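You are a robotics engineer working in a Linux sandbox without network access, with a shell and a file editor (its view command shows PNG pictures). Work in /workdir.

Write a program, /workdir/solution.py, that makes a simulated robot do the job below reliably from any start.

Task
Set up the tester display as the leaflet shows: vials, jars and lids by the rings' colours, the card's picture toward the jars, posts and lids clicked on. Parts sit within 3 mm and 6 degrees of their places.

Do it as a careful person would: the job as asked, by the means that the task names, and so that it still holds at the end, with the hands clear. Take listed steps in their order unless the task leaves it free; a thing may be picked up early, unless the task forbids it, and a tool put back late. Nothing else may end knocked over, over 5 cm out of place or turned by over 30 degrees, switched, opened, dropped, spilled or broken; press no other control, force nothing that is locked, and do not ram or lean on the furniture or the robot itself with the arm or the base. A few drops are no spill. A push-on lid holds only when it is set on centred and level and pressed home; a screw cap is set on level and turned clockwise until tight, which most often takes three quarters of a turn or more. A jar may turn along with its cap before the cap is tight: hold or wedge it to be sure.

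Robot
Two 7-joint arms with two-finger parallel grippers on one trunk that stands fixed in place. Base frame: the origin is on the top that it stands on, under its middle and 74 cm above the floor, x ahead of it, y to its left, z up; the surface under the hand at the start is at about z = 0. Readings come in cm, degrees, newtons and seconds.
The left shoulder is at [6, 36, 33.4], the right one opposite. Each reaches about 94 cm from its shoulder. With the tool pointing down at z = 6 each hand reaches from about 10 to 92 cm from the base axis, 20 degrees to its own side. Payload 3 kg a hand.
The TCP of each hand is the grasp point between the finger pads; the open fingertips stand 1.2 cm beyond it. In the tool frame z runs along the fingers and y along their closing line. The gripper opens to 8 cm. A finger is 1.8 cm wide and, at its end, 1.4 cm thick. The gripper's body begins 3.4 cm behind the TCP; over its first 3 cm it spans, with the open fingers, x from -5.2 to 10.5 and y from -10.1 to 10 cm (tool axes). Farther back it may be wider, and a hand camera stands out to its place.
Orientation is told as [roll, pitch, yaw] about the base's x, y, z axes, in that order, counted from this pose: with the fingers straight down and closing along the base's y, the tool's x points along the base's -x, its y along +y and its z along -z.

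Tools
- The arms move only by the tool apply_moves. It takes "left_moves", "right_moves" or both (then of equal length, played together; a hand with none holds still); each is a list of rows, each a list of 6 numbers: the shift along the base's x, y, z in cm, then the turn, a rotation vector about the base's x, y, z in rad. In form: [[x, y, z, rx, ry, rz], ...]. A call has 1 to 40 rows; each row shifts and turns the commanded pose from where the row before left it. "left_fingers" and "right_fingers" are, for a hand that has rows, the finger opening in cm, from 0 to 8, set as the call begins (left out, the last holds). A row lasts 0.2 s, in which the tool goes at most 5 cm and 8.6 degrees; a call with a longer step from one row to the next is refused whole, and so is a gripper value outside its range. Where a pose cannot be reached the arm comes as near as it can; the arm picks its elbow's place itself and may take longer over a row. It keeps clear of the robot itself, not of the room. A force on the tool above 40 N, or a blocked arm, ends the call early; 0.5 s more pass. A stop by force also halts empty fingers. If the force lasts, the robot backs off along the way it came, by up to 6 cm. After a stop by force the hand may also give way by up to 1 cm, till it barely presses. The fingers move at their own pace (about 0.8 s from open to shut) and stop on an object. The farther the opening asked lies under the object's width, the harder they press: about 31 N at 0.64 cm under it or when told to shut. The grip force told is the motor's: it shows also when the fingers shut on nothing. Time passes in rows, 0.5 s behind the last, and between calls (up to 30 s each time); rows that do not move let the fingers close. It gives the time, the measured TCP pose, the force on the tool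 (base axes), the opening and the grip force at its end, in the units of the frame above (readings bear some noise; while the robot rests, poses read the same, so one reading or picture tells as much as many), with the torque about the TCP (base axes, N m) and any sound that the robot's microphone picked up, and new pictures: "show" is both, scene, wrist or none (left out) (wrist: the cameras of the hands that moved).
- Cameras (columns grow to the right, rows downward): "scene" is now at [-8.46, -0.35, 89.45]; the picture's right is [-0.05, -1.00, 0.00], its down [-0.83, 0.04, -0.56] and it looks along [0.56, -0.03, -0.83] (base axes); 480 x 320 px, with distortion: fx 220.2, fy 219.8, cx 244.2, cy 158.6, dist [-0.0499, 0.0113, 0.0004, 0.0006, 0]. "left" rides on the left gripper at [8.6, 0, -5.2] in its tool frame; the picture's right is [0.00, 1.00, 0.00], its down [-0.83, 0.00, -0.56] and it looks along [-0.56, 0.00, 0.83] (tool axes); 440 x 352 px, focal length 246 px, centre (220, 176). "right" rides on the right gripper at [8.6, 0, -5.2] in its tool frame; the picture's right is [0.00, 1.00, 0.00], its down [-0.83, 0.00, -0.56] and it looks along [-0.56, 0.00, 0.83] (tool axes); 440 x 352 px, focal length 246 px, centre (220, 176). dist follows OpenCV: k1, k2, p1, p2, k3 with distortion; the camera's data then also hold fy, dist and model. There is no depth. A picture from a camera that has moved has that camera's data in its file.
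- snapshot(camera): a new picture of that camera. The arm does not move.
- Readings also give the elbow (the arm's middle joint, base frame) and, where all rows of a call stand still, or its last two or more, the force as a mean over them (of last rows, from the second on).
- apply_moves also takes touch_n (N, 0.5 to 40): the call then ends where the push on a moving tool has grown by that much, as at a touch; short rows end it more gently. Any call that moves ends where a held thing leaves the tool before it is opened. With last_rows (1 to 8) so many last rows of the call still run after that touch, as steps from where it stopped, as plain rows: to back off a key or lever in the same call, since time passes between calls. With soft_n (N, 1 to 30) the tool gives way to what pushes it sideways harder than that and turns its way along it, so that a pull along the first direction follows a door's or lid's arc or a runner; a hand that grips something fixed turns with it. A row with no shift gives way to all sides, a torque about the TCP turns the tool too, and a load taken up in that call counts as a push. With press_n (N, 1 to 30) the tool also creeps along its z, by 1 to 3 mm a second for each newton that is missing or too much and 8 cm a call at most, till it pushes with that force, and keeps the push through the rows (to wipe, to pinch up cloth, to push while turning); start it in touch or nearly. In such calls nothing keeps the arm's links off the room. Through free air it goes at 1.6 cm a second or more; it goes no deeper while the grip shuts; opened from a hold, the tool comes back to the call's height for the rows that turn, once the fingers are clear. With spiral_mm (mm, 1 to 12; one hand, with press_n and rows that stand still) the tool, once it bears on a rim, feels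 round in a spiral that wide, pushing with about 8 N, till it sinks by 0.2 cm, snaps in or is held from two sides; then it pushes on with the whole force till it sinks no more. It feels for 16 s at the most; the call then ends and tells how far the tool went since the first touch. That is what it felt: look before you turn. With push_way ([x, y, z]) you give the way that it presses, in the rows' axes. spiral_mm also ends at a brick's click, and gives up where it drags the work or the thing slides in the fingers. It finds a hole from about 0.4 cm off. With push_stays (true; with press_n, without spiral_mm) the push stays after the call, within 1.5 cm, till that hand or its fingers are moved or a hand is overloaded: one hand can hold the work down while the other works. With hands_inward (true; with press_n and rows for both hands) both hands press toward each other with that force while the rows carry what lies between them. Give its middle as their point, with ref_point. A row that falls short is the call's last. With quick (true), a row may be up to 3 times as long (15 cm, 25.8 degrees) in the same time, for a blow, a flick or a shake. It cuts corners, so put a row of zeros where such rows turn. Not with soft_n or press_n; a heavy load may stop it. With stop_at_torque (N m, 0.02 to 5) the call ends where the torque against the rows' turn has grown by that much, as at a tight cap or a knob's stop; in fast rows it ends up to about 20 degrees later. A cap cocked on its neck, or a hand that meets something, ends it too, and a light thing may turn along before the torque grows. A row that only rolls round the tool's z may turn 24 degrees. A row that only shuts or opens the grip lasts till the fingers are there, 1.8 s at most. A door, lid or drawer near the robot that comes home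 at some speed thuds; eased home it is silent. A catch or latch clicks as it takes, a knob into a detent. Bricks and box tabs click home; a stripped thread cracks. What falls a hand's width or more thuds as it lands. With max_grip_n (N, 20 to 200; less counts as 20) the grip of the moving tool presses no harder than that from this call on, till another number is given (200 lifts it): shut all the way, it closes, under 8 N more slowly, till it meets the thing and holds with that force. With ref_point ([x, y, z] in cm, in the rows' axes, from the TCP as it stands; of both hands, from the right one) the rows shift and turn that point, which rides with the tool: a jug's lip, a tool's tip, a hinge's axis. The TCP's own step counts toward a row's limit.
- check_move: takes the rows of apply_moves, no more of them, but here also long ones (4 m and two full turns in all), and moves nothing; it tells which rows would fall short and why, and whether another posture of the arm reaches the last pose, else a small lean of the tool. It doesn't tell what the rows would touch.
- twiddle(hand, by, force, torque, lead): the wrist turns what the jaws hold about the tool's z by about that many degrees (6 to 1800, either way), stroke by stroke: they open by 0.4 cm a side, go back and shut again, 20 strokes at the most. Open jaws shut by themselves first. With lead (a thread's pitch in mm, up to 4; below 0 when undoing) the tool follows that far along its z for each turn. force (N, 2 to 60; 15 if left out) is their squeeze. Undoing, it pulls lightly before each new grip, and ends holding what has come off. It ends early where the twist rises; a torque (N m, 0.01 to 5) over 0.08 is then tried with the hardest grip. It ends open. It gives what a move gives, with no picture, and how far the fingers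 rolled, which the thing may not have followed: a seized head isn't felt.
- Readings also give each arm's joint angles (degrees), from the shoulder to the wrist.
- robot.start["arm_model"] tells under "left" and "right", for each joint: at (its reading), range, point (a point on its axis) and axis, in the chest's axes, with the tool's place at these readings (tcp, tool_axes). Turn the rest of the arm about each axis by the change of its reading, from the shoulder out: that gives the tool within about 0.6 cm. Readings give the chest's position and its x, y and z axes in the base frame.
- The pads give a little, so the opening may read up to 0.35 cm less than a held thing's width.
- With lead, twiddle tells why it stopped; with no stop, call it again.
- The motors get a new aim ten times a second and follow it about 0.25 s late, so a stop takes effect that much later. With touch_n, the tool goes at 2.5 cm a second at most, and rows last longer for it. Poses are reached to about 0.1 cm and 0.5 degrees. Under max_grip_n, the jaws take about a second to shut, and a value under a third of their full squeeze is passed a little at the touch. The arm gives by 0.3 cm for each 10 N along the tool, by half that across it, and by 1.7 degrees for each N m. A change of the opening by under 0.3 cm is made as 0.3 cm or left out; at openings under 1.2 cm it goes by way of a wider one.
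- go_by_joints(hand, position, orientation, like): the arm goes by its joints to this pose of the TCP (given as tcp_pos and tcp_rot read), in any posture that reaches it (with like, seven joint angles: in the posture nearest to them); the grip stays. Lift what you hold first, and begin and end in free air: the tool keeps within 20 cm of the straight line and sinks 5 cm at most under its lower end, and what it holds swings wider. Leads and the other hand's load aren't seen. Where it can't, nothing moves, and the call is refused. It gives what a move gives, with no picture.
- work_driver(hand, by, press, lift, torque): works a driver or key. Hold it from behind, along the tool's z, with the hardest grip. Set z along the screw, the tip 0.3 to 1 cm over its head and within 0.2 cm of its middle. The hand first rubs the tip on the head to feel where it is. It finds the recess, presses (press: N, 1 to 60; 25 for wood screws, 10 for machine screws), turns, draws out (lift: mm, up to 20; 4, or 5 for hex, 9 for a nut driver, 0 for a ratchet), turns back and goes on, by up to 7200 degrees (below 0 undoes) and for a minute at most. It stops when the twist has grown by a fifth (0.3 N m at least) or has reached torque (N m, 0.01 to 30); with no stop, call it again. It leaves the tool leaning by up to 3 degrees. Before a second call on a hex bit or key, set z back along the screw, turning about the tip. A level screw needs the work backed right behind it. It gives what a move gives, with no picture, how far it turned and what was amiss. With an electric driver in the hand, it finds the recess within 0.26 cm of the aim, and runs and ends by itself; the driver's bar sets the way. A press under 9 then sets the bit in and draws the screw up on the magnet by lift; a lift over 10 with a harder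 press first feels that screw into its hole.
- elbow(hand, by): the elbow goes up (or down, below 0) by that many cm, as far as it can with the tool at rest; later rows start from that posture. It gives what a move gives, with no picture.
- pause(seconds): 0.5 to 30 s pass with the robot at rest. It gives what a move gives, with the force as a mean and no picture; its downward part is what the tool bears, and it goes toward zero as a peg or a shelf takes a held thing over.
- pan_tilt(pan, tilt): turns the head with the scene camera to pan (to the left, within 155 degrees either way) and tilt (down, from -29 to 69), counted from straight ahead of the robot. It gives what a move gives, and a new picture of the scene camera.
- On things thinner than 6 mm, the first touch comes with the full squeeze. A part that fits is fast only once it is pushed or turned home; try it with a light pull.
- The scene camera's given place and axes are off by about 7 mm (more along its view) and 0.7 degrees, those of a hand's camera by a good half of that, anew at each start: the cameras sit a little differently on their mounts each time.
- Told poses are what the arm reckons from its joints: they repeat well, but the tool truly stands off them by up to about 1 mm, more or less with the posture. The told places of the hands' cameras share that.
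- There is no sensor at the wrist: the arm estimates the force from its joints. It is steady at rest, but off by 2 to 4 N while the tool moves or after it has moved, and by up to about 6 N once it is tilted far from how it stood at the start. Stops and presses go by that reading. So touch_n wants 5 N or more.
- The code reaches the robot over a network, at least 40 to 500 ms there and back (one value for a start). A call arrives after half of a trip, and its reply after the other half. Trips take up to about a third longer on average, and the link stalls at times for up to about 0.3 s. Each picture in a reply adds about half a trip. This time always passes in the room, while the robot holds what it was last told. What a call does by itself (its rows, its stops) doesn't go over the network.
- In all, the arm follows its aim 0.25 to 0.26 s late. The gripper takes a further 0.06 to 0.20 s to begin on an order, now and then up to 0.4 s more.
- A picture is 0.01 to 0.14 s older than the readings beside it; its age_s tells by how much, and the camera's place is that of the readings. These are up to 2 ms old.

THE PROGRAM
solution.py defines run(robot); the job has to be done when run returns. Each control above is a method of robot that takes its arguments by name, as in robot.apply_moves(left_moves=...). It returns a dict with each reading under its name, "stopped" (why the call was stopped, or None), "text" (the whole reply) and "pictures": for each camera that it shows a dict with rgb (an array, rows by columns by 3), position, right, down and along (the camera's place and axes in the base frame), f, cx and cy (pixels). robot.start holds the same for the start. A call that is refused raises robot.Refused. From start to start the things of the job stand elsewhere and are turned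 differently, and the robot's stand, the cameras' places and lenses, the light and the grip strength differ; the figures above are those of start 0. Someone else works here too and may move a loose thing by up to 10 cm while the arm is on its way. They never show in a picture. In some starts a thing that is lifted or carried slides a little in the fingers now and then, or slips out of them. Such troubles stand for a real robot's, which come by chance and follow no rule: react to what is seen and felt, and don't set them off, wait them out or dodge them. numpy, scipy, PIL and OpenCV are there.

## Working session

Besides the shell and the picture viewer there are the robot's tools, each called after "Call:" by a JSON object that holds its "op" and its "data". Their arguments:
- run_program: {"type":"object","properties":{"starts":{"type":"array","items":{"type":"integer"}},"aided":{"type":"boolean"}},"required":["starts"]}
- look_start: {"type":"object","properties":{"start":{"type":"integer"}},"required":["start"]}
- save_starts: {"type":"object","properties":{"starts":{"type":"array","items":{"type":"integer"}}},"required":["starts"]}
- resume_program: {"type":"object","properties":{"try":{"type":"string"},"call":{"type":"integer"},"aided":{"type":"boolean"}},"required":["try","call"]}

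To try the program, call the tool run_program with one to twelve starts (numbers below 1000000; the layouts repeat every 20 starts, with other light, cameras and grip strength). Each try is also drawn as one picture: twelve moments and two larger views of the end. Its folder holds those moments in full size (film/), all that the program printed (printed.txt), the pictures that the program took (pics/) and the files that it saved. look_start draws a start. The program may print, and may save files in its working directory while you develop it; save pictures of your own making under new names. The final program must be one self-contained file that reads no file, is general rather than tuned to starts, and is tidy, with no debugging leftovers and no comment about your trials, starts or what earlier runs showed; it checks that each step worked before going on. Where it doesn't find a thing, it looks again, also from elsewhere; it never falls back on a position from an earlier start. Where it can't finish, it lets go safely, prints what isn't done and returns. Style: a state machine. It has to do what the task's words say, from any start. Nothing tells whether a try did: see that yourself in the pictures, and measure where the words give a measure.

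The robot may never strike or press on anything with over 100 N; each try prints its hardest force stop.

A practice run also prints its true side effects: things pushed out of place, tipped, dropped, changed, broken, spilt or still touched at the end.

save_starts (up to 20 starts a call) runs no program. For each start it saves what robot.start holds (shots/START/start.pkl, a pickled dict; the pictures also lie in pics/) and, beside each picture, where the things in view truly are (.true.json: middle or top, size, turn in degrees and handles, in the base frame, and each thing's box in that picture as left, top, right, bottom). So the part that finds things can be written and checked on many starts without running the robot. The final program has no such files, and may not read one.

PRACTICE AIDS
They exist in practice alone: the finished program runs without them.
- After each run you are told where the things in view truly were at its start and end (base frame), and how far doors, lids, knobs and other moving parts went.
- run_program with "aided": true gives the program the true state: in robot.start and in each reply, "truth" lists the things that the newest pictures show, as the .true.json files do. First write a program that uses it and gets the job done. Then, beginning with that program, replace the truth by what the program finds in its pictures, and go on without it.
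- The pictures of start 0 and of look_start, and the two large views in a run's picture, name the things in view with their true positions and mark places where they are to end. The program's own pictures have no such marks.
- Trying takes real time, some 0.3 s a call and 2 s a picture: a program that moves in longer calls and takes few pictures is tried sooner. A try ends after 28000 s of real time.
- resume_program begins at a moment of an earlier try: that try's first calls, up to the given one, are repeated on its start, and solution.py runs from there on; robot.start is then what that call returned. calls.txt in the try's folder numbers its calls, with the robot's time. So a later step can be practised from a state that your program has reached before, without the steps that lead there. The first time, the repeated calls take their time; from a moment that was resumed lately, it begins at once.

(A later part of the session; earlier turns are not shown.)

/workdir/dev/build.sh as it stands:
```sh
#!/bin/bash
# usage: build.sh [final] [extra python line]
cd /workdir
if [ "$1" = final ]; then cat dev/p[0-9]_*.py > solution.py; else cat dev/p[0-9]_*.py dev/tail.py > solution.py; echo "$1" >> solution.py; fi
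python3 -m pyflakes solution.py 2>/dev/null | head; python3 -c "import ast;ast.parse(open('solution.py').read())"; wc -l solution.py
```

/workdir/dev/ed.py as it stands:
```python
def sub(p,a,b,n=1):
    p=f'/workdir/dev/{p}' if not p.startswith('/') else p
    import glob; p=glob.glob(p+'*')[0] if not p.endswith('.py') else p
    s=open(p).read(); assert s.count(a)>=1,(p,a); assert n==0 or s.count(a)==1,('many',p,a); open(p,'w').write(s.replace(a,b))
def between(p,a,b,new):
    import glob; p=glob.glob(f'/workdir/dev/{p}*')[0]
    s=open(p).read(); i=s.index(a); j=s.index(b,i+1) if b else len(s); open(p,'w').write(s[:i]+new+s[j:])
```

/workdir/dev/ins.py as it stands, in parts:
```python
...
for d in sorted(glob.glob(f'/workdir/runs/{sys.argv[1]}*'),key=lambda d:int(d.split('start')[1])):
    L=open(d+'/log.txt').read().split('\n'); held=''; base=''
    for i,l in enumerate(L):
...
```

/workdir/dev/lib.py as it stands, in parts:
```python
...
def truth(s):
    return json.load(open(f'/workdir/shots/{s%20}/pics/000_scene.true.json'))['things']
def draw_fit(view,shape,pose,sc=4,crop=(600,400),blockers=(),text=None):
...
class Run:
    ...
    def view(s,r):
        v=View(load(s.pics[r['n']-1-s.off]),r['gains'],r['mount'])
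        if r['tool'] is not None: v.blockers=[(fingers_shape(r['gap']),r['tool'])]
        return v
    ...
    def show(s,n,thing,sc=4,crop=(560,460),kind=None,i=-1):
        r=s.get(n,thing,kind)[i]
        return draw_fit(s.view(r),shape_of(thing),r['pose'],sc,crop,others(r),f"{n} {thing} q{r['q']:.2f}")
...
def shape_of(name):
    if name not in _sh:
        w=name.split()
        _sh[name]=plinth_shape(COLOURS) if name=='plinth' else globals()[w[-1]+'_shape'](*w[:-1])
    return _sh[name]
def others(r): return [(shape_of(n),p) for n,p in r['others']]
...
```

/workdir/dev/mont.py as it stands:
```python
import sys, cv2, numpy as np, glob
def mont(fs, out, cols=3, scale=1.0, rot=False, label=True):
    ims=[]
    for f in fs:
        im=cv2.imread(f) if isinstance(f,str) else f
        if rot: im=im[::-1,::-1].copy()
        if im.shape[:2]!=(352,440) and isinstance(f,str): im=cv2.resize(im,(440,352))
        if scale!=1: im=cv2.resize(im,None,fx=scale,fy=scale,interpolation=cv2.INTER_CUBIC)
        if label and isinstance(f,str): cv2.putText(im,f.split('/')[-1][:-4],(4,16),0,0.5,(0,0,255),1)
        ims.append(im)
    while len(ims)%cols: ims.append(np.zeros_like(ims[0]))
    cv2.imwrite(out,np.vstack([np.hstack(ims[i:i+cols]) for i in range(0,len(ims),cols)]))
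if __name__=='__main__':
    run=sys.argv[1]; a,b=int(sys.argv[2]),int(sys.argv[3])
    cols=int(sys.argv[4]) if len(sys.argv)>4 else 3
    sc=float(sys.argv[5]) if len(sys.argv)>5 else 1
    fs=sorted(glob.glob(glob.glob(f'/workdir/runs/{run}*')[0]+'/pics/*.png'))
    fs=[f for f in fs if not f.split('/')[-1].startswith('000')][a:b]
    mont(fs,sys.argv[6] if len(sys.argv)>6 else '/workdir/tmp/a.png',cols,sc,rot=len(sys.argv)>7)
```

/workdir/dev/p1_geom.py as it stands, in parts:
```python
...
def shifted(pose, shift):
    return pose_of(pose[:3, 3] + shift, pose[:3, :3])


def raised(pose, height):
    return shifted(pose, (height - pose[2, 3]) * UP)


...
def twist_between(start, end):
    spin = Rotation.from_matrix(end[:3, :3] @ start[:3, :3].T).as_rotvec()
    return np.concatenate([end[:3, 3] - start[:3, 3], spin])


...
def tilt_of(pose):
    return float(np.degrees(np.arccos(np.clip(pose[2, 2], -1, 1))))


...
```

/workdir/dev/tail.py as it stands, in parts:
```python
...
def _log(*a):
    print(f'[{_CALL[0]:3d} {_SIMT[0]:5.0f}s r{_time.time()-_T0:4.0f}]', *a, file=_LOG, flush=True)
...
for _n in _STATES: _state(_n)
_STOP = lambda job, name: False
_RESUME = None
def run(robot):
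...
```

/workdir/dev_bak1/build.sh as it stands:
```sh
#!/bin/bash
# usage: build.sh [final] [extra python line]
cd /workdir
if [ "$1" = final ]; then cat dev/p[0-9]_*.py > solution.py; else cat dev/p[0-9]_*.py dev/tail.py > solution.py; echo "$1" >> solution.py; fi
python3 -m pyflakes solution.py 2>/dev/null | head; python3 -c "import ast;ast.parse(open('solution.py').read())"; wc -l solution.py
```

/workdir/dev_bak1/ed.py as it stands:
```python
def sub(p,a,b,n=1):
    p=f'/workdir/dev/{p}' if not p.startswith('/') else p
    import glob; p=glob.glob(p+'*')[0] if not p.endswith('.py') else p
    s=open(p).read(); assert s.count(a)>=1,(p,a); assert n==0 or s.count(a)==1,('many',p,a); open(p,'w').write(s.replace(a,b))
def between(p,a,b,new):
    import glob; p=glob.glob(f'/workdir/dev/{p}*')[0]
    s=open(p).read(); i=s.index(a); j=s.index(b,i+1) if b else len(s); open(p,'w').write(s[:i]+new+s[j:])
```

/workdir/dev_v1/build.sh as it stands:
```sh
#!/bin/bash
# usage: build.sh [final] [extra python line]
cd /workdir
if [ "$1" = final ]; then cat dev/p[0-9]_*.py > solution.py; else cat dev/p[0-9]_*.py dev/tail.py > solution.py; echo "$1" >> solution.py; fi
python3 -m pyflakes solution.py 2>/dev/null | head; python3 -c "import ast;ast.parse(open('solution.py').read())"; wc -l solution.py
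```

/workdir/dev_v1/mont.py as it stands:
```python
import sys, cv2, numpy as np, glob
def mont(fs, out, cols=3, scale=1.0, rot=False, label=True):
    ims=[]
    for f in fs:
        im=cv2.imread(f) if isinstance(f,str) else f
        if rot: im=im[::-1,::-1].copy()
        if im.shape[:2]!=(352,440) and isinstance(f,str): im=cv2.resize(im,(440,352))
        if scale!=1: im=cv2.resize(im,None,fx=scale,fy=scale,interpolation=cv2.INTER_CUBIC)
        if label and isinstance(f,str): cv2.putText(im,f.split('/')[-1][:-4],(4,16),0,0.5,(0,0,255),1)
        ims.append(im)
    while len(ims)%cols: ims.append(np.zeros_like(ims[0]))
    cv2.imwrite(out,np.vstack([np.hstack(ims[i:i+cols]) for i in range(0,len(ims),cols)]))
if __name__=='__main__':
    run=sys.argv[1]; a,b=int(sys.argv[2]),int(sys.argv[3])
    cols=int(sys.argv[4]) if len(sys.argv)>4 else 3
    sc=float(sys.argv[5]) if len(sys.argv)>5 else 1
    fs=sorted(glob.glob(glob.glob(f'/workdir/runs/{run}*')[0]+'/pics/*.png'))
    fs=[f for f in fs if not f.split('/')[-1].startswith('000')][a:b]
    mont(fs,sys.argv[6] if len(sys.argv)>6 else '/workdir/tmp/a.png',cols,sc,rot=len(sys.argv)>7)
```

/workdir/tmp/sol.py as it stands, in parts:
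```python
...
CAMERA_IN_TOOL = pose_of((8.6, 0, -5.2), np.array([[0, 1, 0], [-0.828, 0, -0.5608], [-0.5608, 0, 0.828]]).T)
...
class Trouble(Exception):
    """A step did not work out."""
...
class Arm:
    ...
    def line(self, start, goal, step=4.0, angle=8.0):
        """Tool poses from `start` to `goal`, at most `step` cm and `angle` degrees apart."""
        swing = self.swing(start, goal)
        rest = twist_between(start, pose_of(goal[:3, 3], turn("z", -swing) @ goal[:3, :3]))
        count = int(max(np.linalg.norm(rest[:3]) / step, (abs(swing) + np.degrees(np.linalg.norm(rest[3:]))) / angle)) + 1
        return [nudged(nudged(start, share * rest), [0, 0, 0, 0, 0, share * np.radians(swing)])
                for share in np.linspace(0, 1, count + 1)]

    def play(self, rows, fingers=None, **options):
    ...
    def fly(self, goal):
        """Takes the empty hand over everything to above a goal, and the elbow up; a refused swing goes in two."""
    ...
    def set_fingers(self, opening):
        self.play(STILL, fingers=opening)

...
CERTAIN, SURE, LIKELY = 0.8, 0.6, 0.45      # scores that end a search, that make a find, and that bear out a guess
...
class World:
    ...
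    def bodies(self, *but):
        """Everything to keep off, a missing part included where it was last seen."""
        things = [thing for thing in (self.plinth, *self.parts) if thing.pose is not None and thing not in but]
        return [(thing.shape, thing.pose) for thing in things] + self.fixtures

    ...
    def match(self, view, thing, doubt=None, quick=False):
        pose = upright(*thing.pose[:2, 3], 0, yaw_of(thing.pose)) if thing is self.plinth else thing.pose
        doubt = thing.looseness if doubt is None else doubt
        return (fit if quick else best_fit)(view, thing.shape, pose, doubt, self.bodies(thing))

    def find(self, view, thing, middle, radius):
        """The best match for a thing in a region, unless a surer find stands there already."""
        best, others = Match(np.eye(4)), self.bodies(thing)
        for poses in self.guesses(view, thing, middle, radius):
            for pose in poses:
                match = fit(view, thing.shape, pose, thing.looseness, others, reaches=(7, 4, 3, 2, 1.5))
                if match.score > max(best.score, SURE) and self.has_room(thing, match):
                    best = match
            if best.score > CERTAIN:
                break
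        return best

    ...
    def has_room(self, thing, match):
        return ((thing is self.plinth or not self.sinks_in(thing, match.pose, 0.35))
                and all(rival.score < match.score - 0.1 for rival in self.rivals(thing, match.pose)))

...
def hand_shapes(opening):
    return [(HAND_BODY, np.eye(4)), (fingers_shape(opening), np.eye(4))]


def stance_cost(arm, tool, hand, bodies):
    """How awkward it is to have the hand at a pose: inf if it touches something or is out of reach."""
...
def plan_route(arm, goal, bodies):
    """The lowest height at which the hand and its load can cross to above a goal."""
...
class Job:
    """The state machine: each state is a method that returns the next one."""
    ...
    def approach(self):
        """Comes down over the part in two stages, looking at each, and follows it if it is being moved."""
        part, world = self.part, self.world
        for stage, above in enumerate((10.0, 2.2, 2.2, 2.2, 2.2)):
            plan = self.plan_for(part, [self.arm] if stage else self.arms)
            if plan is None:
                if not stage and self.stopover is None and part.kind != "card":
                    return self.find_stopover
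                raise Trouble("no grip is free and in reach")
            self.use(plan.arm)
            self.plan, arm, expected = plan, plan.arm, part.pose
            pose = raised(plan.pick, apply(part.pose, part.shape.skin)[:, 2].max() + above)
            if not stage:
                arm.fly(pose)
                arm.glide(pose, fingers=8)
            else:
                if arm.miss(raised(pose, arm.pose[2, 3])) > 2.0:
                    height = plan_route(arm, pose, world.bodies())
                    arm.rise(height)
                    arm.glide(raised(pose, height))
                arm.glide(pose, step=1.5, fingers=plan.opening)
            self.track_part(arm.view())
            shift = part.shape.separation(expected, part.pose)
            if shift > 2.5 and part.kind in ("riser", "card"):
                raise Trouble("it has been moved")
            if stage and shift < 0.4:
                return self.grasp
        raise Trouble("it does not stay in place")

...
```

View /workdir/tmp/a.png

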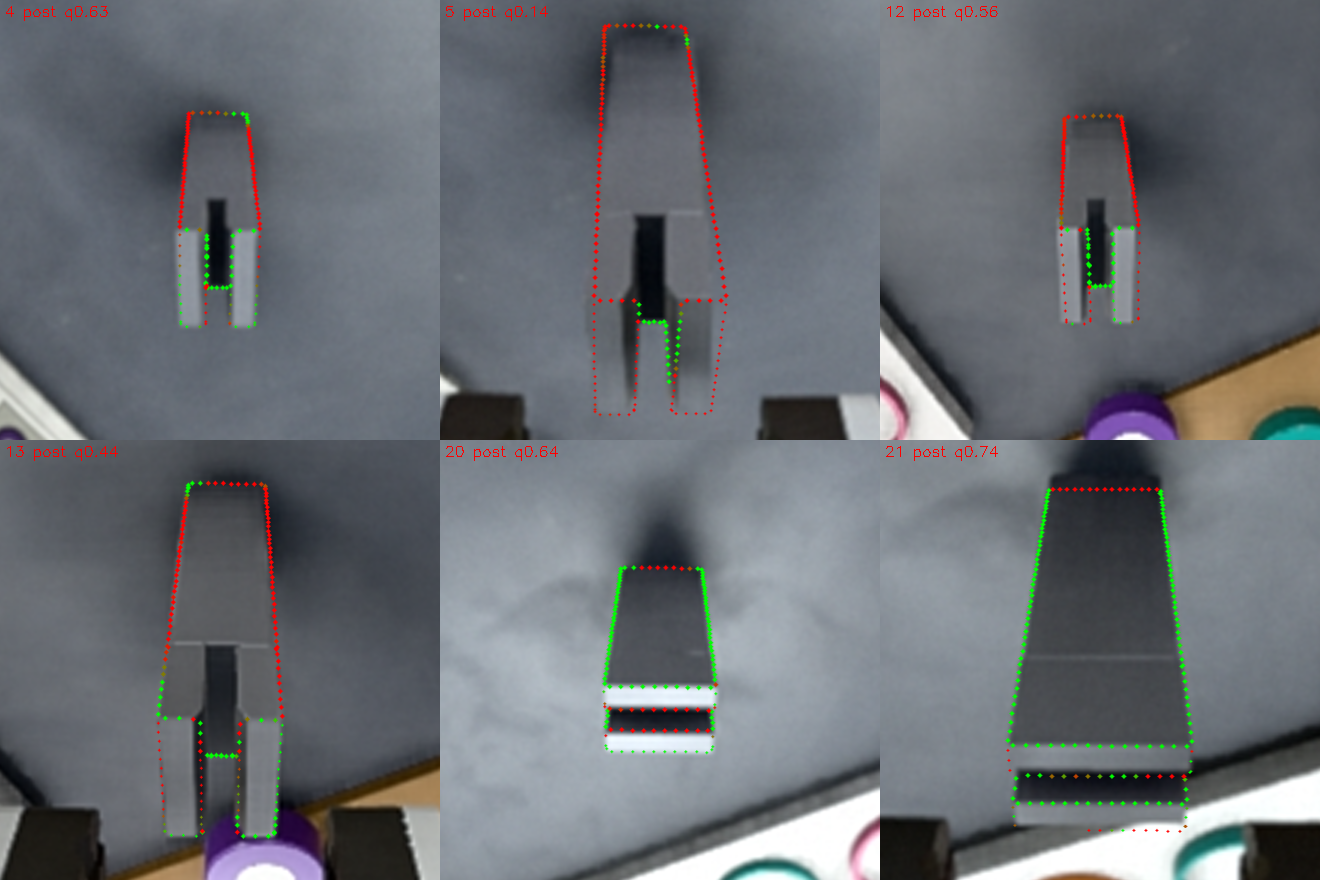

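```bash
cd /workdir/dev; python3 - <<'EOF'
from lib import *
R=Run('024_start38')
R.pics=R.pics[-24:]
ims=[R.show(n,'post',3,(440,440),'find') for n in (9,17,6)]
cv2.imwrite('/workdir/tmp/a.png',np.hstack(ims))
for s in range(20):
    T=truth(s)
    print(s,[(t['name'],t['middle'][2]) for t in T if ('post' in t['name'] and abs(t['middle'][2]-4.6)>.05) or ('lid' in t['name'] and abs(t['middle'][2]-1.3)>.05)])
ims=[cv2.imread(f'/workdir/shots/{s}/pics/000_scene.png')[60:260,110:370] for s in range(20)]
cv2.imwrite('/workdir/tmp/b.png',np.vstack([np.hstack(ims[i:i+5]) for i in range(0,20,5)]))
EOF
```

```text
Traceback (most recent call last):
  File "<stdin>", line 8, in <module>
KeyError: 'middle'
```

View /workdir/tmp/a.png

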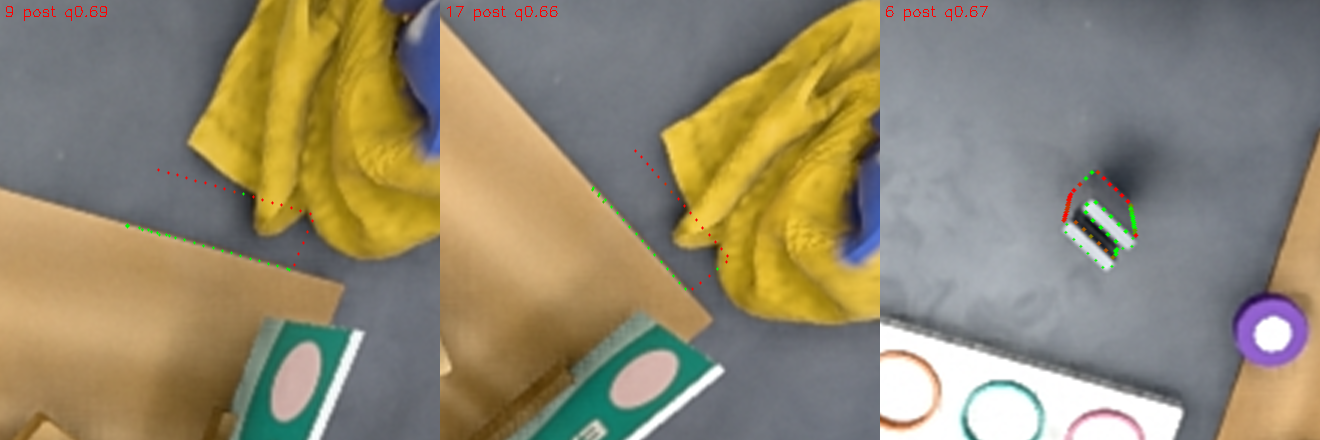

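View /workdir/tmp/b.png

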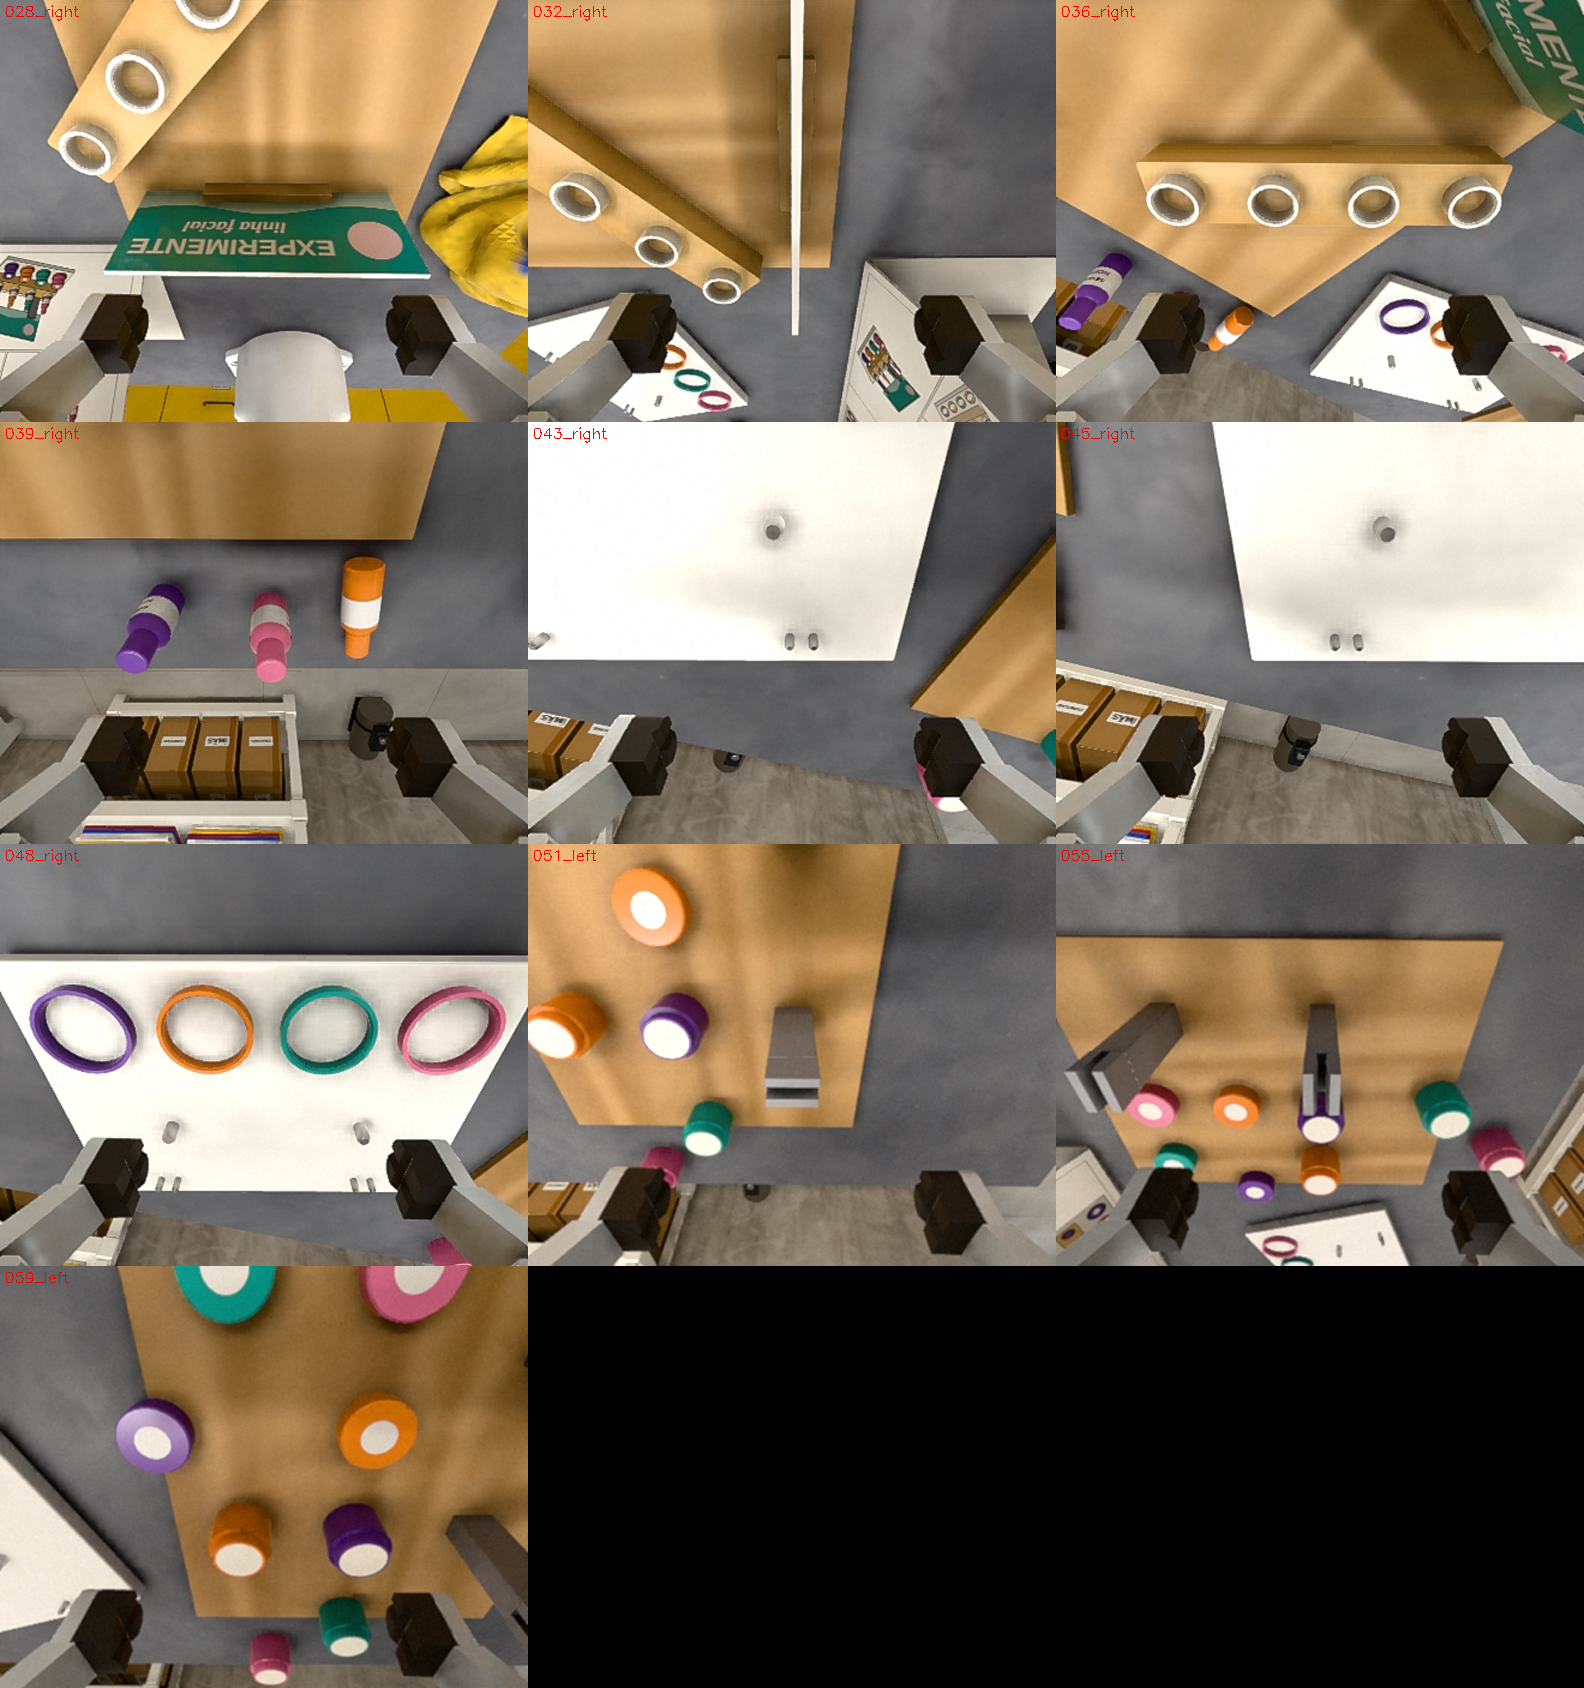

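```bash
cd /workdir/runs; grep -l "left the tool\|slipped out" */printed.txt | wc -l; ls -d */ | wc -l; for f in */log.txt; do grep -H -B3 -E "TROUBLE.*(left the tool|slipped out)" $f | grep -v plan | cut -c1-170 | sed 's/\/log.txt//' | tail -12; done | head -70; grep -h -E "moved|not where" */printed.txt | sort | uniq -c | sort -rn | head -20
```

```text
7
51
015_start11-[279   467s r 450]     apply l 3  [52.01, 15.44, 6.14] [0.2, -7.9, -90.1] F [-0.5, -1.5, -0.3] g 3.81 J [20, 22, 4, 137, 18, 18, -84] ez 59.52  
015_start11-[279   467s r 450] == carry orange jar 
015_start11-[280   467s r 450]     apply l 6  [52.06, 14.83, 6.12] [0.1, -7.8, -91.5] F [2.2, -1.5, 0.5] g 0.0 J [21, 23, 4, 136, 18, 19, -84] ez 59.39 STOP stopp
015_start11:[280   467s r 450] !! TROUBLE carry orange jar the left hand was stopped: stopped in row 1 (left hand): the held thing left the tool; the commanded po
016_start24-[209   460s r 470]     apply l 4  [58.26, -28.36, 7.26] [0.0, -9.9, -54.6] F [-0.8, -1.8, 0.9] g 2.09 J [50, 71, 3, 45, -3, 54, -3] ez 35.69  
016_start24-[209   460s r 470] == carry orange vial 
016_start24-[210   462s r 471]     apply l 5  [58.25, -28.39, 17.61] [0.0, -9.9, -54.6] F [-2.4, -1.8, 1.7] g 0.0 J [49, 62, 3, 48, -3, 61, -3] ez 41.2 STOP stopp
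016_start24:[210   462s r 471] !! TROUBLE carry orange vial the left hand was stopped: stopped in row 4 (left hand): the held thing left the tool; the commanded p
016_start37-[390   708s r 715]     apply r 4  [37.79, 32.67, 5.25] [0.0, -8.1, 139.0] F [-1.5, 0.2, -0.4] g 3.71 J [61, 58, 4, 71, 6, 49, -80] ez 43.32  
016_start37-[390   708s r 715] == carry pink lid 
016_start37-[391   709s r 716]     apply r 5  [37.76, 32.73, 13.61] [-0.2, -8.2, 139.0] F [0.1, -0.9, 1.3] g 0.0 J [62, 49, 3, 74, 7, 55, -79] ez 47.71 STOP stopp
016_start37:[391   709s r 716] !! TROUBLE carry pink lid the right hand was stopped: stopped in row 3 (right hand): the held thing left the tool; the commanded po
017_start13-[254   509s r 522]     apply l 4  [52.11, 27.68, 5.94] [0.0, -8.1, -164.3] F [2.3, 0.1, -3.6] g 3.68 J [7, 20, 2, 138, 5, 30, -160] ez 60.09  
017_start13-[254   509s r 522] == carry purple jar 
017_start13-[255   511s r 524]     apply l 5  [52.14, 27.74, 17.64] [0.0, -8.1, -164.3] F [2.1, -0.1, -0.3] g 0.0 J [6, 4, 3, 138, 4, 46, -158] ez 64.3 STOP stopp
017_start13:[255   511s r 524] !! TROUBLE carry purple jar the left hand was stopped: stopped in row 5 (left hand): the held thing left the tool; the commanded po
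--
017_start13-[305   641s r 636]     apply l 6 {'touch_n': 9} [57.6, 27.57, 3.02] [-0.2, -8.1, -149.6] F [1.4, 1.3, -0.6] g 5.08 J [6, 30, 2, 126, 8, 30, -148] ez 5
017_start13-[306   642s r 637]     apply l 1 {'left_fingers': 0.0} [57.6, 27.57, 3.04] [-0.2, -8.1, -149.6] F [1.5, 1.1, -0.6] g 3.66 J [6, 30, 2, 126, 8, 30, -14
017_start13-[307   644s r 638]     apply l 4  [57.57, 27.57, 6.04] [-0.2, -8.1, -149.6] F [0.2, 0.5, -2.6] g 0.0 J [6, 26, 2, 127, 7, 33, -147] ez 58.19 STOP stop
017_start13:[307   644s r 638] !! TROUBLE grasp pink jar the left hand was stopped: stopped in row 4 (left hand): the held thing left the tool; the commanded pose
017_start24-[333   730s r 745] == carry purple lid 
017_start24-[334   732s r 747]     apply l 2  [44.93, 15.45, 8.51] [0.1, -7.9, -130.4] F [-0.2, -2.0, 0.5] g 3.66 J [24, 12, 3, 147, 18, 24, -120] ez 62.5  
017_start24-[335   733s r 749]     apply l 5  [46.73, 0.76, 8.46] [0.0, -8.0, -100.4] F [-1.6, -2.1, 0.8] g 0.0 J [42, 22, -1, 132, 19, 23, -76] ez 59.5 STOP stop
017_start24:[335   733s r 749] !! TROUBLE carry purple lid the left hand was stopped: stopped in row 5 (left hand): the held thing left the tool; the commanded po
021_start58-[ 63   132s r 126] == carry post 
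021_start58-[ 64   133s r 128]     apply r 1  [11.05, 18.49, 11.77] [-0.2, -43.0, 135.8] F [0.4, 0.6, 0.5] g 1.25 J [74, 19, 7, 132, 87, 32, -135] ez 60.6  
021_start58-[ 65   134s r 129]     apply r 16  [11.62, 18.33, 11.73] [-0.2, -43.1, 135.7] F [0.2, 0.4, 1.5] g 0.0 J [73, 19, 6, 132, 87, 33, -135] ez 60.6 STOP st
021_start58:[ 65   134s r 129] !! TROUBLE carry post the right hand was stopped: stopped in row 1 (right hand): the held thing left the tool; the commanded pose i
023_start25-[411   698s r 765] == carry teal lid 
023_start25-[412   700s r 767]     apply l 2  [37.99, 30.44, 8.62] [0.0, -15.9, -173.0] F [-1.3, -0.8, 1.7] g 3.69 J [11, 2, -2, 159, 8, 34, -171] ez 64.7  
023_start25-[413   701s r 768]     apply l 7  [43.98, 24.36, 8.6] [-0.2, -16.0, -154.1] F [-2.3, -1.5, 2.8] g 0.0 J [13, 10, 1, 148, 17, 36, -154] ez 63.11 STOP s
023_start25:[413   701s r 768] !! TROUBLE carry teal lid the left hand was stopped: stopped in row 3 (left hand): the held thing left the tool; the commanded pose
      9 approach (post): it found no way there; nothing moved
      8 size_up (card): it is not where it was
      5 approach (purple lid): it is not where it was
      4 size_up (riser): it is not where it was
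      4 approach (post): it is not where it was
      4 approach (card): it has been moved
      1 find_parts (table): it found no way there; nothing moved
      1 find_parts (post): it found no way there; nothing moved
      1 approach (teal lid): it found no way there; nothing moved
      1 approach (teal jar): it is not where it was
      1 approach (riser): it is not where it was
      1 approach (orange vial): it found no way there; nothing moved
      1 Refused: row 1 steps farther than a row can; nothing moved
```

```bash
cd /workdir/dev; cat > /workdir/tmp/edit.py <<'EOF'
from ed import *
sub('/workdir/dev/tail.py', "_STOP = lambda job, name: False\n", '''_DROPS = {}; _RNG = np.random.default_rng()
_cross = Job.cross_to
def _ct(self, goal):
    if self.state_name == 'carry' and self.part.kind in _DROPS and not getattr(self.part, 'forced', False):
        self.part.forced = True; arm = self.arm
        height = plan_route(arm, goal, self.world.bodies(arm.held))
        path = arm.line(arm.aim, raised(arm.aim, height), 3.0) + arm.line(raised(arm.aim, height), raised(goal, height), 3.0)[1:]
        rows = [twist_between(*p) for p in zip(path, path[1:])]
        k = min(len(rows) - 1, int(_RNG.integers(*_DROPS[self.part.kind])))
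        if k: arm.play(rows[:k])
        arm.play(rows[k:k + 3], fingers=arm.gap + 1.0); arm.set_fingers(0)
        _log('FORCED DROP', self.part, k, len(rows))
        raise Trouble('practice drop')
    return _cross(self, goal)
Job.cross_to = _ct
_STOP = lambda job, name: False
''')
sub('p5', '''                if match.score > max(best.score, SURE) and self.has_room(thing, match):''',
'''                if thing.kind == "post" and tilt_of(pose) > 45:
                    match.painted *= 0.85       # the edge of a board looks much like a post that lies
                if match.score > max(best.score, SURE) and self.has_room(thing, match):''')
sub('p7', '''            if not stage:
                arm.fly(pose)
''', '''            if not stage:
                backed = shifted(pose, -8 * pose[:3, 2] * [1, 1, 0])        # a camera that leans far looks over the part
                if plan.grip.lean > 25 and np.isfinite(stance_cost(arm, backed, hand_shapes(8), world.bodies())):
                    pose = backed
                arm.fly(pose)
''')
EOF
PYTHONPATH=. python3 /workdir/tmp/edit.py; grep -n "def tool_axes" -A6 p1_geom.py; ./build.sh "_STOP = lambda job, name: job.setbacks > 40; _DROPS = {k: (0, 7) for k in ('post', 'riser', 'vial', 'jar', 'lid')}"
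```

```text
86:def tool_axes(heading, lean=0.0):
87-    """Fingers down, the camera looking toward `heading`, the hand leaning to the camera's side."""
88-    return turn("z", heading) @ turn("y", -lean) @ TOOL_DOWN
89-
90-
91-# ----------------------------------------------------------------------------------- solids
92-
2049 solution.py
```

```bash
cd /workdir/dev; python3 - <<'EOF'
from ed import *
sub('p7', '''                if plan.grip.lean > 25 and np.isfinite''', '''                if (pose @ CAMERA_IN_TOOL)[2, 2] > -0.55 and np.isfinite''')
EOF
./build.sh "_STOP = lambda job, name: job.setbacks > 40; _DROPS = {k: (0, 7) for k in ('post', 'riser', 'vial', 'jar', 'lid')}"
```

```text
2049 solution.py
```

Call:
{"op": "run_program", "data": {"starts": [26,27,28,30]}}

```text
start 26: the program ran to its end; ended at 1325 s after 667 calls; force stops 0; side effects: none; picture: runs/025_start26/film.png
truly, at the start (base frame, cm): display plinth middle [55.5, 8.9, 1.3], turned 166.0 degrees; display riser middle [46.5, -22.5, 2.6], turned 90.0 degrees; header card middle [36.2, -22.5, 4.8], turned 90.0 degrees; pink serum vial middle [54.1, -20.8, 3.8], turned -142.0 degrees; pink cream jar middle [58.8, 30.9, 2.2], turned -173.0 degrees; teal serum vial middle [62.1, -27.1, 3.8], turned 103.0 degrees; teal cream jar middle [68.4, 35.5, 1.6], turned 37.0 degrees; orange serum vial middle [54.4, -12.6, 3.8], turned -8.0 degrees; orange cream jar middle [52.7, 31.2, 2.2], turned 93.0 degrees; purple serum vial middle [58.0, -25.3, 3.8], turned 90.0 degrees; purple cream jar middle [52.4, 38.4, 2.2], turned 93.0 degrees; card post middle [40.9, 45.6, 4.6], turned 93.0 degrees; card post middle [51.9, 46.2, 4.6], turned 93.0 degrees; pink jar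 lid middle [38.4, 37.6, 1.3], turned 93.0 degrees; teal jar lid middle [38.8, 30.4, 1.3], turned 93.0 degrees; orange jar lid middle [45.4, 38.0, 1.3], turned 93.0 degrees
truly, at the end (base frame, cm): display plinth middle [55.5, 8.9, 1.3], turned 166.0 degrees; display riser middle [55.2, 7.6, 3.4], turned 166.0 degrees; header card middle [53.9, 2.0, 11.8], turned 165.0 degrees; pink serum vial middle [63.7, 5.4, 7.4], turned -91.0 degrees; pink cream jar middle [65.3, 12.1, 3.0], turned -165.0 degrees; teal serum vial middle [58.0, 6.9, 7.4], turned -129.0 degrees; teal cream jar middle [59.7, 13.6, 3.0], turned 18.0 degrees; orange serum vial middle [52.4, 8.4, 7.4], turned -130.0 degrees; orange cream jar middle [54.1, 15.0, 3.0], turned 125.0 degrees; purple serum vial middle [46.8, 9.8, 7.4], turned -58.0 degrees; purple cream jar middle [48.7, 27.5, 2.8], turned 174.0 degrees; card post middle [47.0, 3.7, 5.4], turned -15.0 degrees; card post middle [60.5, 0.3, 5.4], turned 166.0 degrees; pink jar lid middle [38.4, 37.6, 1.3], turned 93.0 degrees; teal jar lid middle [38.8, 30.4, 1.3], turned 93.0 degrees; orange jar lid middle [45.4, 38.0, 1.3], turned 93.0 degrees
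carry (post): practice drop
post: set
carry (post): practice drop
post: set
carry (riser): practice drop
riser: set
card: set
carry (pink vial): practice drop
pink vial: set
carry (orange vial): practice drop
orange vial: set
carry (purple vial): practice drop
purple vial: set
carry (teal vial): practice drop
teal vial: set
carry (purple jar): practice drop
carry (teal jar): practice drop
teal jar: set
carry (pink jar): practice drop
pink jar: set
carry (orange jar): practice drop
orange jar: set
find_stopover (purple jar): no grip is free and in reach
find_stopover (purple jar): no grip is free and in reach
find_stopover (purple jar): no grip is free and in reach
find_stopover (purple jar): no grip is free and in reach
find_stopover (purple jar): no grip is free and in reach
find_stopover (purple jar): no grip is free and in reach
find_stopover (purple jar): no grip is free and in reach
Not done: purple jar, pink lid, teal lid, orange lid, purple lid
calls 667 pics 140 sim 1325s real 1455s

start 27: the program ran to its end; ended at 1184 s after 347 calls; force stops 0; side effects: none; picture: runs/025_start27/film.png
truly, at the start (base frame, cm): display plinth middle [52.7, 0.0, 1.3], turned -167.0 degrees; display riser middle [42.6, -34.5, 2.6], turned -84.0 degrees; header card middle [36.2, -32.5, 4.8], turned 90.0 degrees; pink serum vial middle [53.8, -28.5, 3.8], turned 37.0 degrees; pink cream jar middle [68.5, 16.4, 1.6], turned 53.0 degrees; teal serum vial middle [67.5, -35.6, 3.2], turned 11.0 degrees; teal cream jar middle [59.0, 27.7, 2.2], turned 90.0 degrees; orange serum vial middle [58.5, -26.4, 3.8], turned -74.0 degrees; orange cream jar middle [52.0, 20.5, 2.2], turned 90.0 degrees; purple serum vial middle [54.5, -34.7, 3.8], turned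 -103.0 degrees; purple cream jar middle [50.0, 28.2, 2.2], turned 39.0 degrees; card post middle [41.0, 35.5, 4.6], turned 90.0 degrees; card post middle [52.0, 35.5, 4.6], turned 90.0 degrees; pink jar lid middle [38.0, 27.7, 1.3], turned 90.0 degrees; teal jar lid middle [38.0, 20.5, 1.3], turned 90.0 degrees; orange jar lid middle [43.7, 27.8, 1.3], turned -13.0 degrees
truly, at the end (base frame, cm): display plinth middle [52.7, -0.1, 1.3], turned -167.0 degrees; display riser middle [42.6, -34.5, 2.6], turned -84.0 degrees; header card middle [36.2, -32.5, 4.8], turned 90.0 degrees; pink serum vial middle [53.8, -28.5, 3.8], turned 37.0 degrees; pink cream jar middle [68.5, 16.4, 1.6], turned 53.0 degrees; teal serum vial middle [67.5, -35.6, 3.2], turned 11.0 degrees; teal cream jar middle [59.0, 27.7, 2.2], turned 90.0 degrees; orange serum vial middle [58.5, -26.4, 3.8], turned -74.0 degrees; orange cream jar middle [52.0, 20.5, 2.2], turned 90.0 degrees; purple serum vial middle [54.5, -34.7, 3.8], turned -103.0 degrees; purple cream jar middle [50.0, 28.2, 2.2], turned 39.0 degrees; card post middle [42.2, 18.8, 1.5], turned -150.0 degrees; card post middle [61.2, -5.3, 5.4], turned 14.0 degrees; pink jar lid middle [38.0, 27.7, 1.3], turned 90.0 degrees; teal jar lid middle [37.4, 20.1, 1.3], turned 88.0 degrees; orange jar lid middle [43.7, 27.8, 1.3], turned -13.0 degrees
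carry (post): practice drop
size_up (post): it is not where it was
post: set
carry (post): practice drop
size_up (post): it is not where it was
size_up (post): it is not where it was
size_up (post): it is not where it was
size_up (post): it is not where it was
size_up (post): it is not where it was
grasp (post): the fingers shut to 0.00 cm, which is not its width
find_stopover (post): no grip is free and in reach
Not done: post, riser, card, pink vial, teal vial, orange vial, purple vial, pink jar, teal jar, orange jar, purple jar, pink lid, teal lid, orange lid, purple lid
calls 347 pics 79 sim 1183s real 1465s

start 28: the program ran to its end; ended at 1850 s after 1005 calls; force stops 0; side effects: none; picture: runs/025_start28/film.png
truly, at the start (base frame, cm): display plinth middle [45.0, -1.8, 1.3], turned 88.0 degrees; display riser middle [43.5, -27.1, 2.6], turned 76.0 degrees; header card middle [36.2, -32.5, 4.8], turned 90.0 degrees; pink serum vial middle [66.8, -30.1, 1.1], turned -88.0 degrees; pink cream jar middle [59.9, 21.3, 2.2], turned -148.0 degrees; teal serum vial middle [58.0, -44.5, 3.8], turned 60.0 degrees; teal cream jar middle [61.1, 28.3, 2.2], turned 89.0 degrees; orange serum vial middle [66.8, -24.9, 3.2], turned -35.0 degrees; orange cream jar middle [51.4, 19.8, 2.2], turned 90.0 degrees; purple serum vial middle [66.9, -35.0, 3.2], turned 129.0 degrees; purple cream jar middle [55.6, 27.0, 2.2], turned 90.0 degrees; card post middle [40.4, 34.8, 4.6], turned 90.0 degrees; card post middle [51.4, 34.8, 4.6], turned 90.0 degrees; pink jar lid middle [38.6, 25.1, 1.3], turned -159.0 degrees; teal jar lid middle [37.9, 18.3, 1.3], turned -116.0 degrees; orange jar lid middle [44.4, 27.0, 1.3], turned 90.0 degrees
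truly, at the end (base frame, cm): 
carry (post): practice drop
post: set
carry (post): practice drop
post: set
carry (riser): practice drop
riser: set
card: set
carry (pink vial): practice drop
carry (orange vial): practice drop
orange vial: set
pink vial: set
carry (purple vial): practice drop
purple vial: set
carry (teal vial): practice drop
approach (teal vial): no grip is free and in reach
teal vial: set
carry (purple jar): practice drop
purple jar: set
carry (orange jar): practice drop
orange jar: set
carry (pink jar): practice drop
pink jar: set
carry (teal jar): practice drop
carry (teal jar): the left hand was stopped: stopped in row 4 (left hand): the held thing left the tool; the commanded pose is now the measured one
teal jar: set
carry (purple lid): practice drop
purple lid: set
carry (orange lid): practice drop
carry (pink lid): practice drop
approach (pink lid): it is not where it was
approach (pink lid): it is not where it was
approach (pink lid): it is not where it was
find_stopover (teal lid): no grip is free and in reach
find_stopover (teal lid): no grip is free and in reach
find_stopover (orange lid): it is not where it was
carry (teal lid): practice drop
find_stopover (orange lid): no grip is free and in reach
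find_stopover (teal lid): no grip is free and in reach
find_stopover (orange lid): it is not where it was
teal lid: set
find_stopover (orange lid): it is not where it was
find_stopover (orange lid): no grip is free and in reach
approach (orange lid): it is not where it was
find_stopover (orange lid): no grip is free and in reach
Not done: pink lid, orange lid
calls 1005 pics 210 sim 1850s real 1912s

start 30: the program ran to its end; ended at 1092 s after 592 calls; force stops 0; side effects: none; picture: runs/025_start30/film.png
truly, at the start (base frame, cm): display plinth middle [56.3, -2.3, 1.3], turned -85.0 degrees; display riser middle [46.0, -31.7, 2.6], turned 88.0 degrees; header card middle [35.7, -31.5, 4.8], turned 88.0 degrees; pink serum vial middle [67.3, -27.6, 3.2], turned -117.0 degrees; pink cream jar middle [61.0, 18.0, 2.2], turned 57.0 degrees; teal serum vial middle [52.7, -38.1, 3.8], turned -3.0 degrees; teal cream jar middle [67.7, 22.7, 1.6], turned -143.0 degrees; orange serum vial middle [61.2, -24.3, 3.8], turned 119.0 degrees; orange cream jar middle [52.0, 20.5, 2.2], turned 90.0 degrees; purple serum vial middle [66.0, -36.7, 3.2], turned 115.0 degrees; purple cream jar middle [54.1, 26.6, 2.2], turned 178.0 degrees; card post middle [41.0, 35.5, 4.6], turned 90.0 degrees; card post middle [52.0, 35.5, 4.6], turned 90.0 degrees; pink jar lid middle [38.0, 27.7, 1.3], turned 90.0 degrees; teal jar lid middle [38.0, 20.5, 1.3], turned 90.0 degrees; orange jar lid middle [45.0, 27.7, 1.3], turned 90.0 degrees
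truly, at the end (base frame, cm): display plinth middle [56.2, -2.2, 1.3], turned -84.0 degrees; display riser middle [57.6, -2.0, 3.4], turned -84.0 degrees; header card middle [63.3, -1.4, 11.8], turned -84.0 degrees; pink serum vial middle [56.7, 6.7, 7.4], turned -90.0 degrees; pink cream jar middle [58.3, 13.2, 1.9], turned 9.0 degrees; teal serum vial middle [57.3, 0.9, 7.4], turned 25.0 degrees; teal cream jar middle [50.4, 0.2, 3.0], turned -40.0 degrees; orange serum vial middle [57.9, -4.9, 7.4], turned -150.0 degrees; orange cream jar middle [51.1, -5.6, 3.0], turned 40.0 degrees; purple serum vial middle [58.5, -10.6, 7.4], turned 92.0 degrees; purple cream jar middle [51.5, -11.4, 3.0], turned 151.0 degrees; card post middle [62.6, 5.4, 5.4], turned 96.0 degrees; card post middle [64.0, -8.5, 5.4], turned 96.0 degrees; pink jar lid middle [38.0, 27.7, 1.3], turned 90.0 degrees; teal jar lid middle [38.0, 20.5, 1.3], turned 90.0 degrees; orange jar lid middle [45.0, 27.7, 1.3], turned 90.0 degrees
carry (post): practice drop
post: set
carry (post): practice drop
post: set
carry (riser): practice drop
riser: set
card: set
carry (teal vial): practice drop
teal vial: set
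carry (purple vial): practice drop
purple vial: set
carry (pink vial): practice drop
pink vial: set
carry (orange vial): practice drop
orange vial: set
carry (purple jar): practice drop
purple jar: set
carry (orange jar): practice drop
orange jar: set
carry (teal jar): practice drop
approach (teal jar): it is not where it was
teal jar: set
carry (pink jar): practice drop
find_stopover (pink jar): no grip is free and in reach
find_stopover (pink jar): no grip is free and in reach
find_stopover (pink jar): no grip is free and in reach
find_stopover (pink jar): no grip is free and in reach
find_stopover (pink jar): no grip is free and in reach
find_stopover (pink jar): no grip is free and in reach
find_stopover (pink jar): no grip is free and in reach
Not done: pink jar, pink lid, teal lid, orange lid, purple lid
calls 592 pics 121 sim 1092s real 1190s
```

```bash
cd /workdir/dev; for r in 26 30; do grep -v apply ../runs/025_start$r/log.txt | grep -E "(find|match|plan|detour).*(jar)|detour" | tail -9 | cut -c1-150; done; python3 - <<'EOF'
from lib import *
ims=[]
for run,name in (('025_start26','purple jar'),('025_start30','pink jar')):
    R=Run(run)
    rs=[r for r in R.rec if r['thing']==name and r['q']>0]
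    for r in rs[-3:]:
        ims.append(draw_fit(R.view(r),shape_of(name),r['pose'],3,(440,440),others(r),f"{r['n']} {r['q']:.2f}"))
cv2.imwrite('/workdir/tmp/a.png',np.vstack([np.hstack(ims[:3]),np.hstack(ims[3:])]))
EOF
```

```text
[664  1308s r1447]   plan purple jar (49.71,28.35,3.84) y148.1 t128.4 None 0.0s
[664  1308s r1447]   plan purple jar (49.71,28.35,3.84) y148.1 t128.4 None 0.0s
[664  1308s r1447]   plan purple jar (49.71,28.35,3.84) y148.1 t128.4 None 0.0s
[664  1308s r1447]   plan purple jar (49.71,28.35,3.84) y148.1 t128.4 None 0.0s
[664  1308s r1447]   plan purple jar (49.71,28.35,3.84) y148.1 t128.4 None 0.0s
[664  1308s r1447]   plan purple jar (49.71,28.35,3.84) y148.1 t128.4 None 0.0s
[664  1308s r1447]   plan purple jar (49.71,28.35,3.84) y148.1 t128.4 None 0.0s
[664  1308s r1447]   detour purple jar 59 spots False 11.4s
[664  1308s r1447] !! TROUBLE find_stopover purple jar no grip is free and in reach
[589  1078s r1180]   plan pink jar (58.08,14.77,2.08) y8.8 t90.3 None 0.0s
[589  1078s r1180]   plan pink jar (58.08,14.77,2.08) y8.8 t90.3 None 0.0s
[589  1078s r1180]   plan pink jar (58.08,14.77,2.08) y8.8 t90.3 None 0.0s
[589  1078s r1180]   plan pink jar (58.08,14.77,2.08) y8.8 t90.3 None 0.0s
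[589  1078s r1180]   plan pink jar (58.08,14.77,2.08) y8.8 t90.3 None 0.0s
[589  1078s r1180]   plan pink jar (58.08,14.77,2.08) y8.8 t90.3 None 0.0s
[589  1078s r1180]   plan pink jar (58.08,14.77,2.08) y8.8 t90.3 None 0.0s
[589  1078s r1180]   detour pink jar 63 spots False 7.1s
[589  1078s r1180] !! TROUBLE find_stopover pink jar no grip is free and in reach
```

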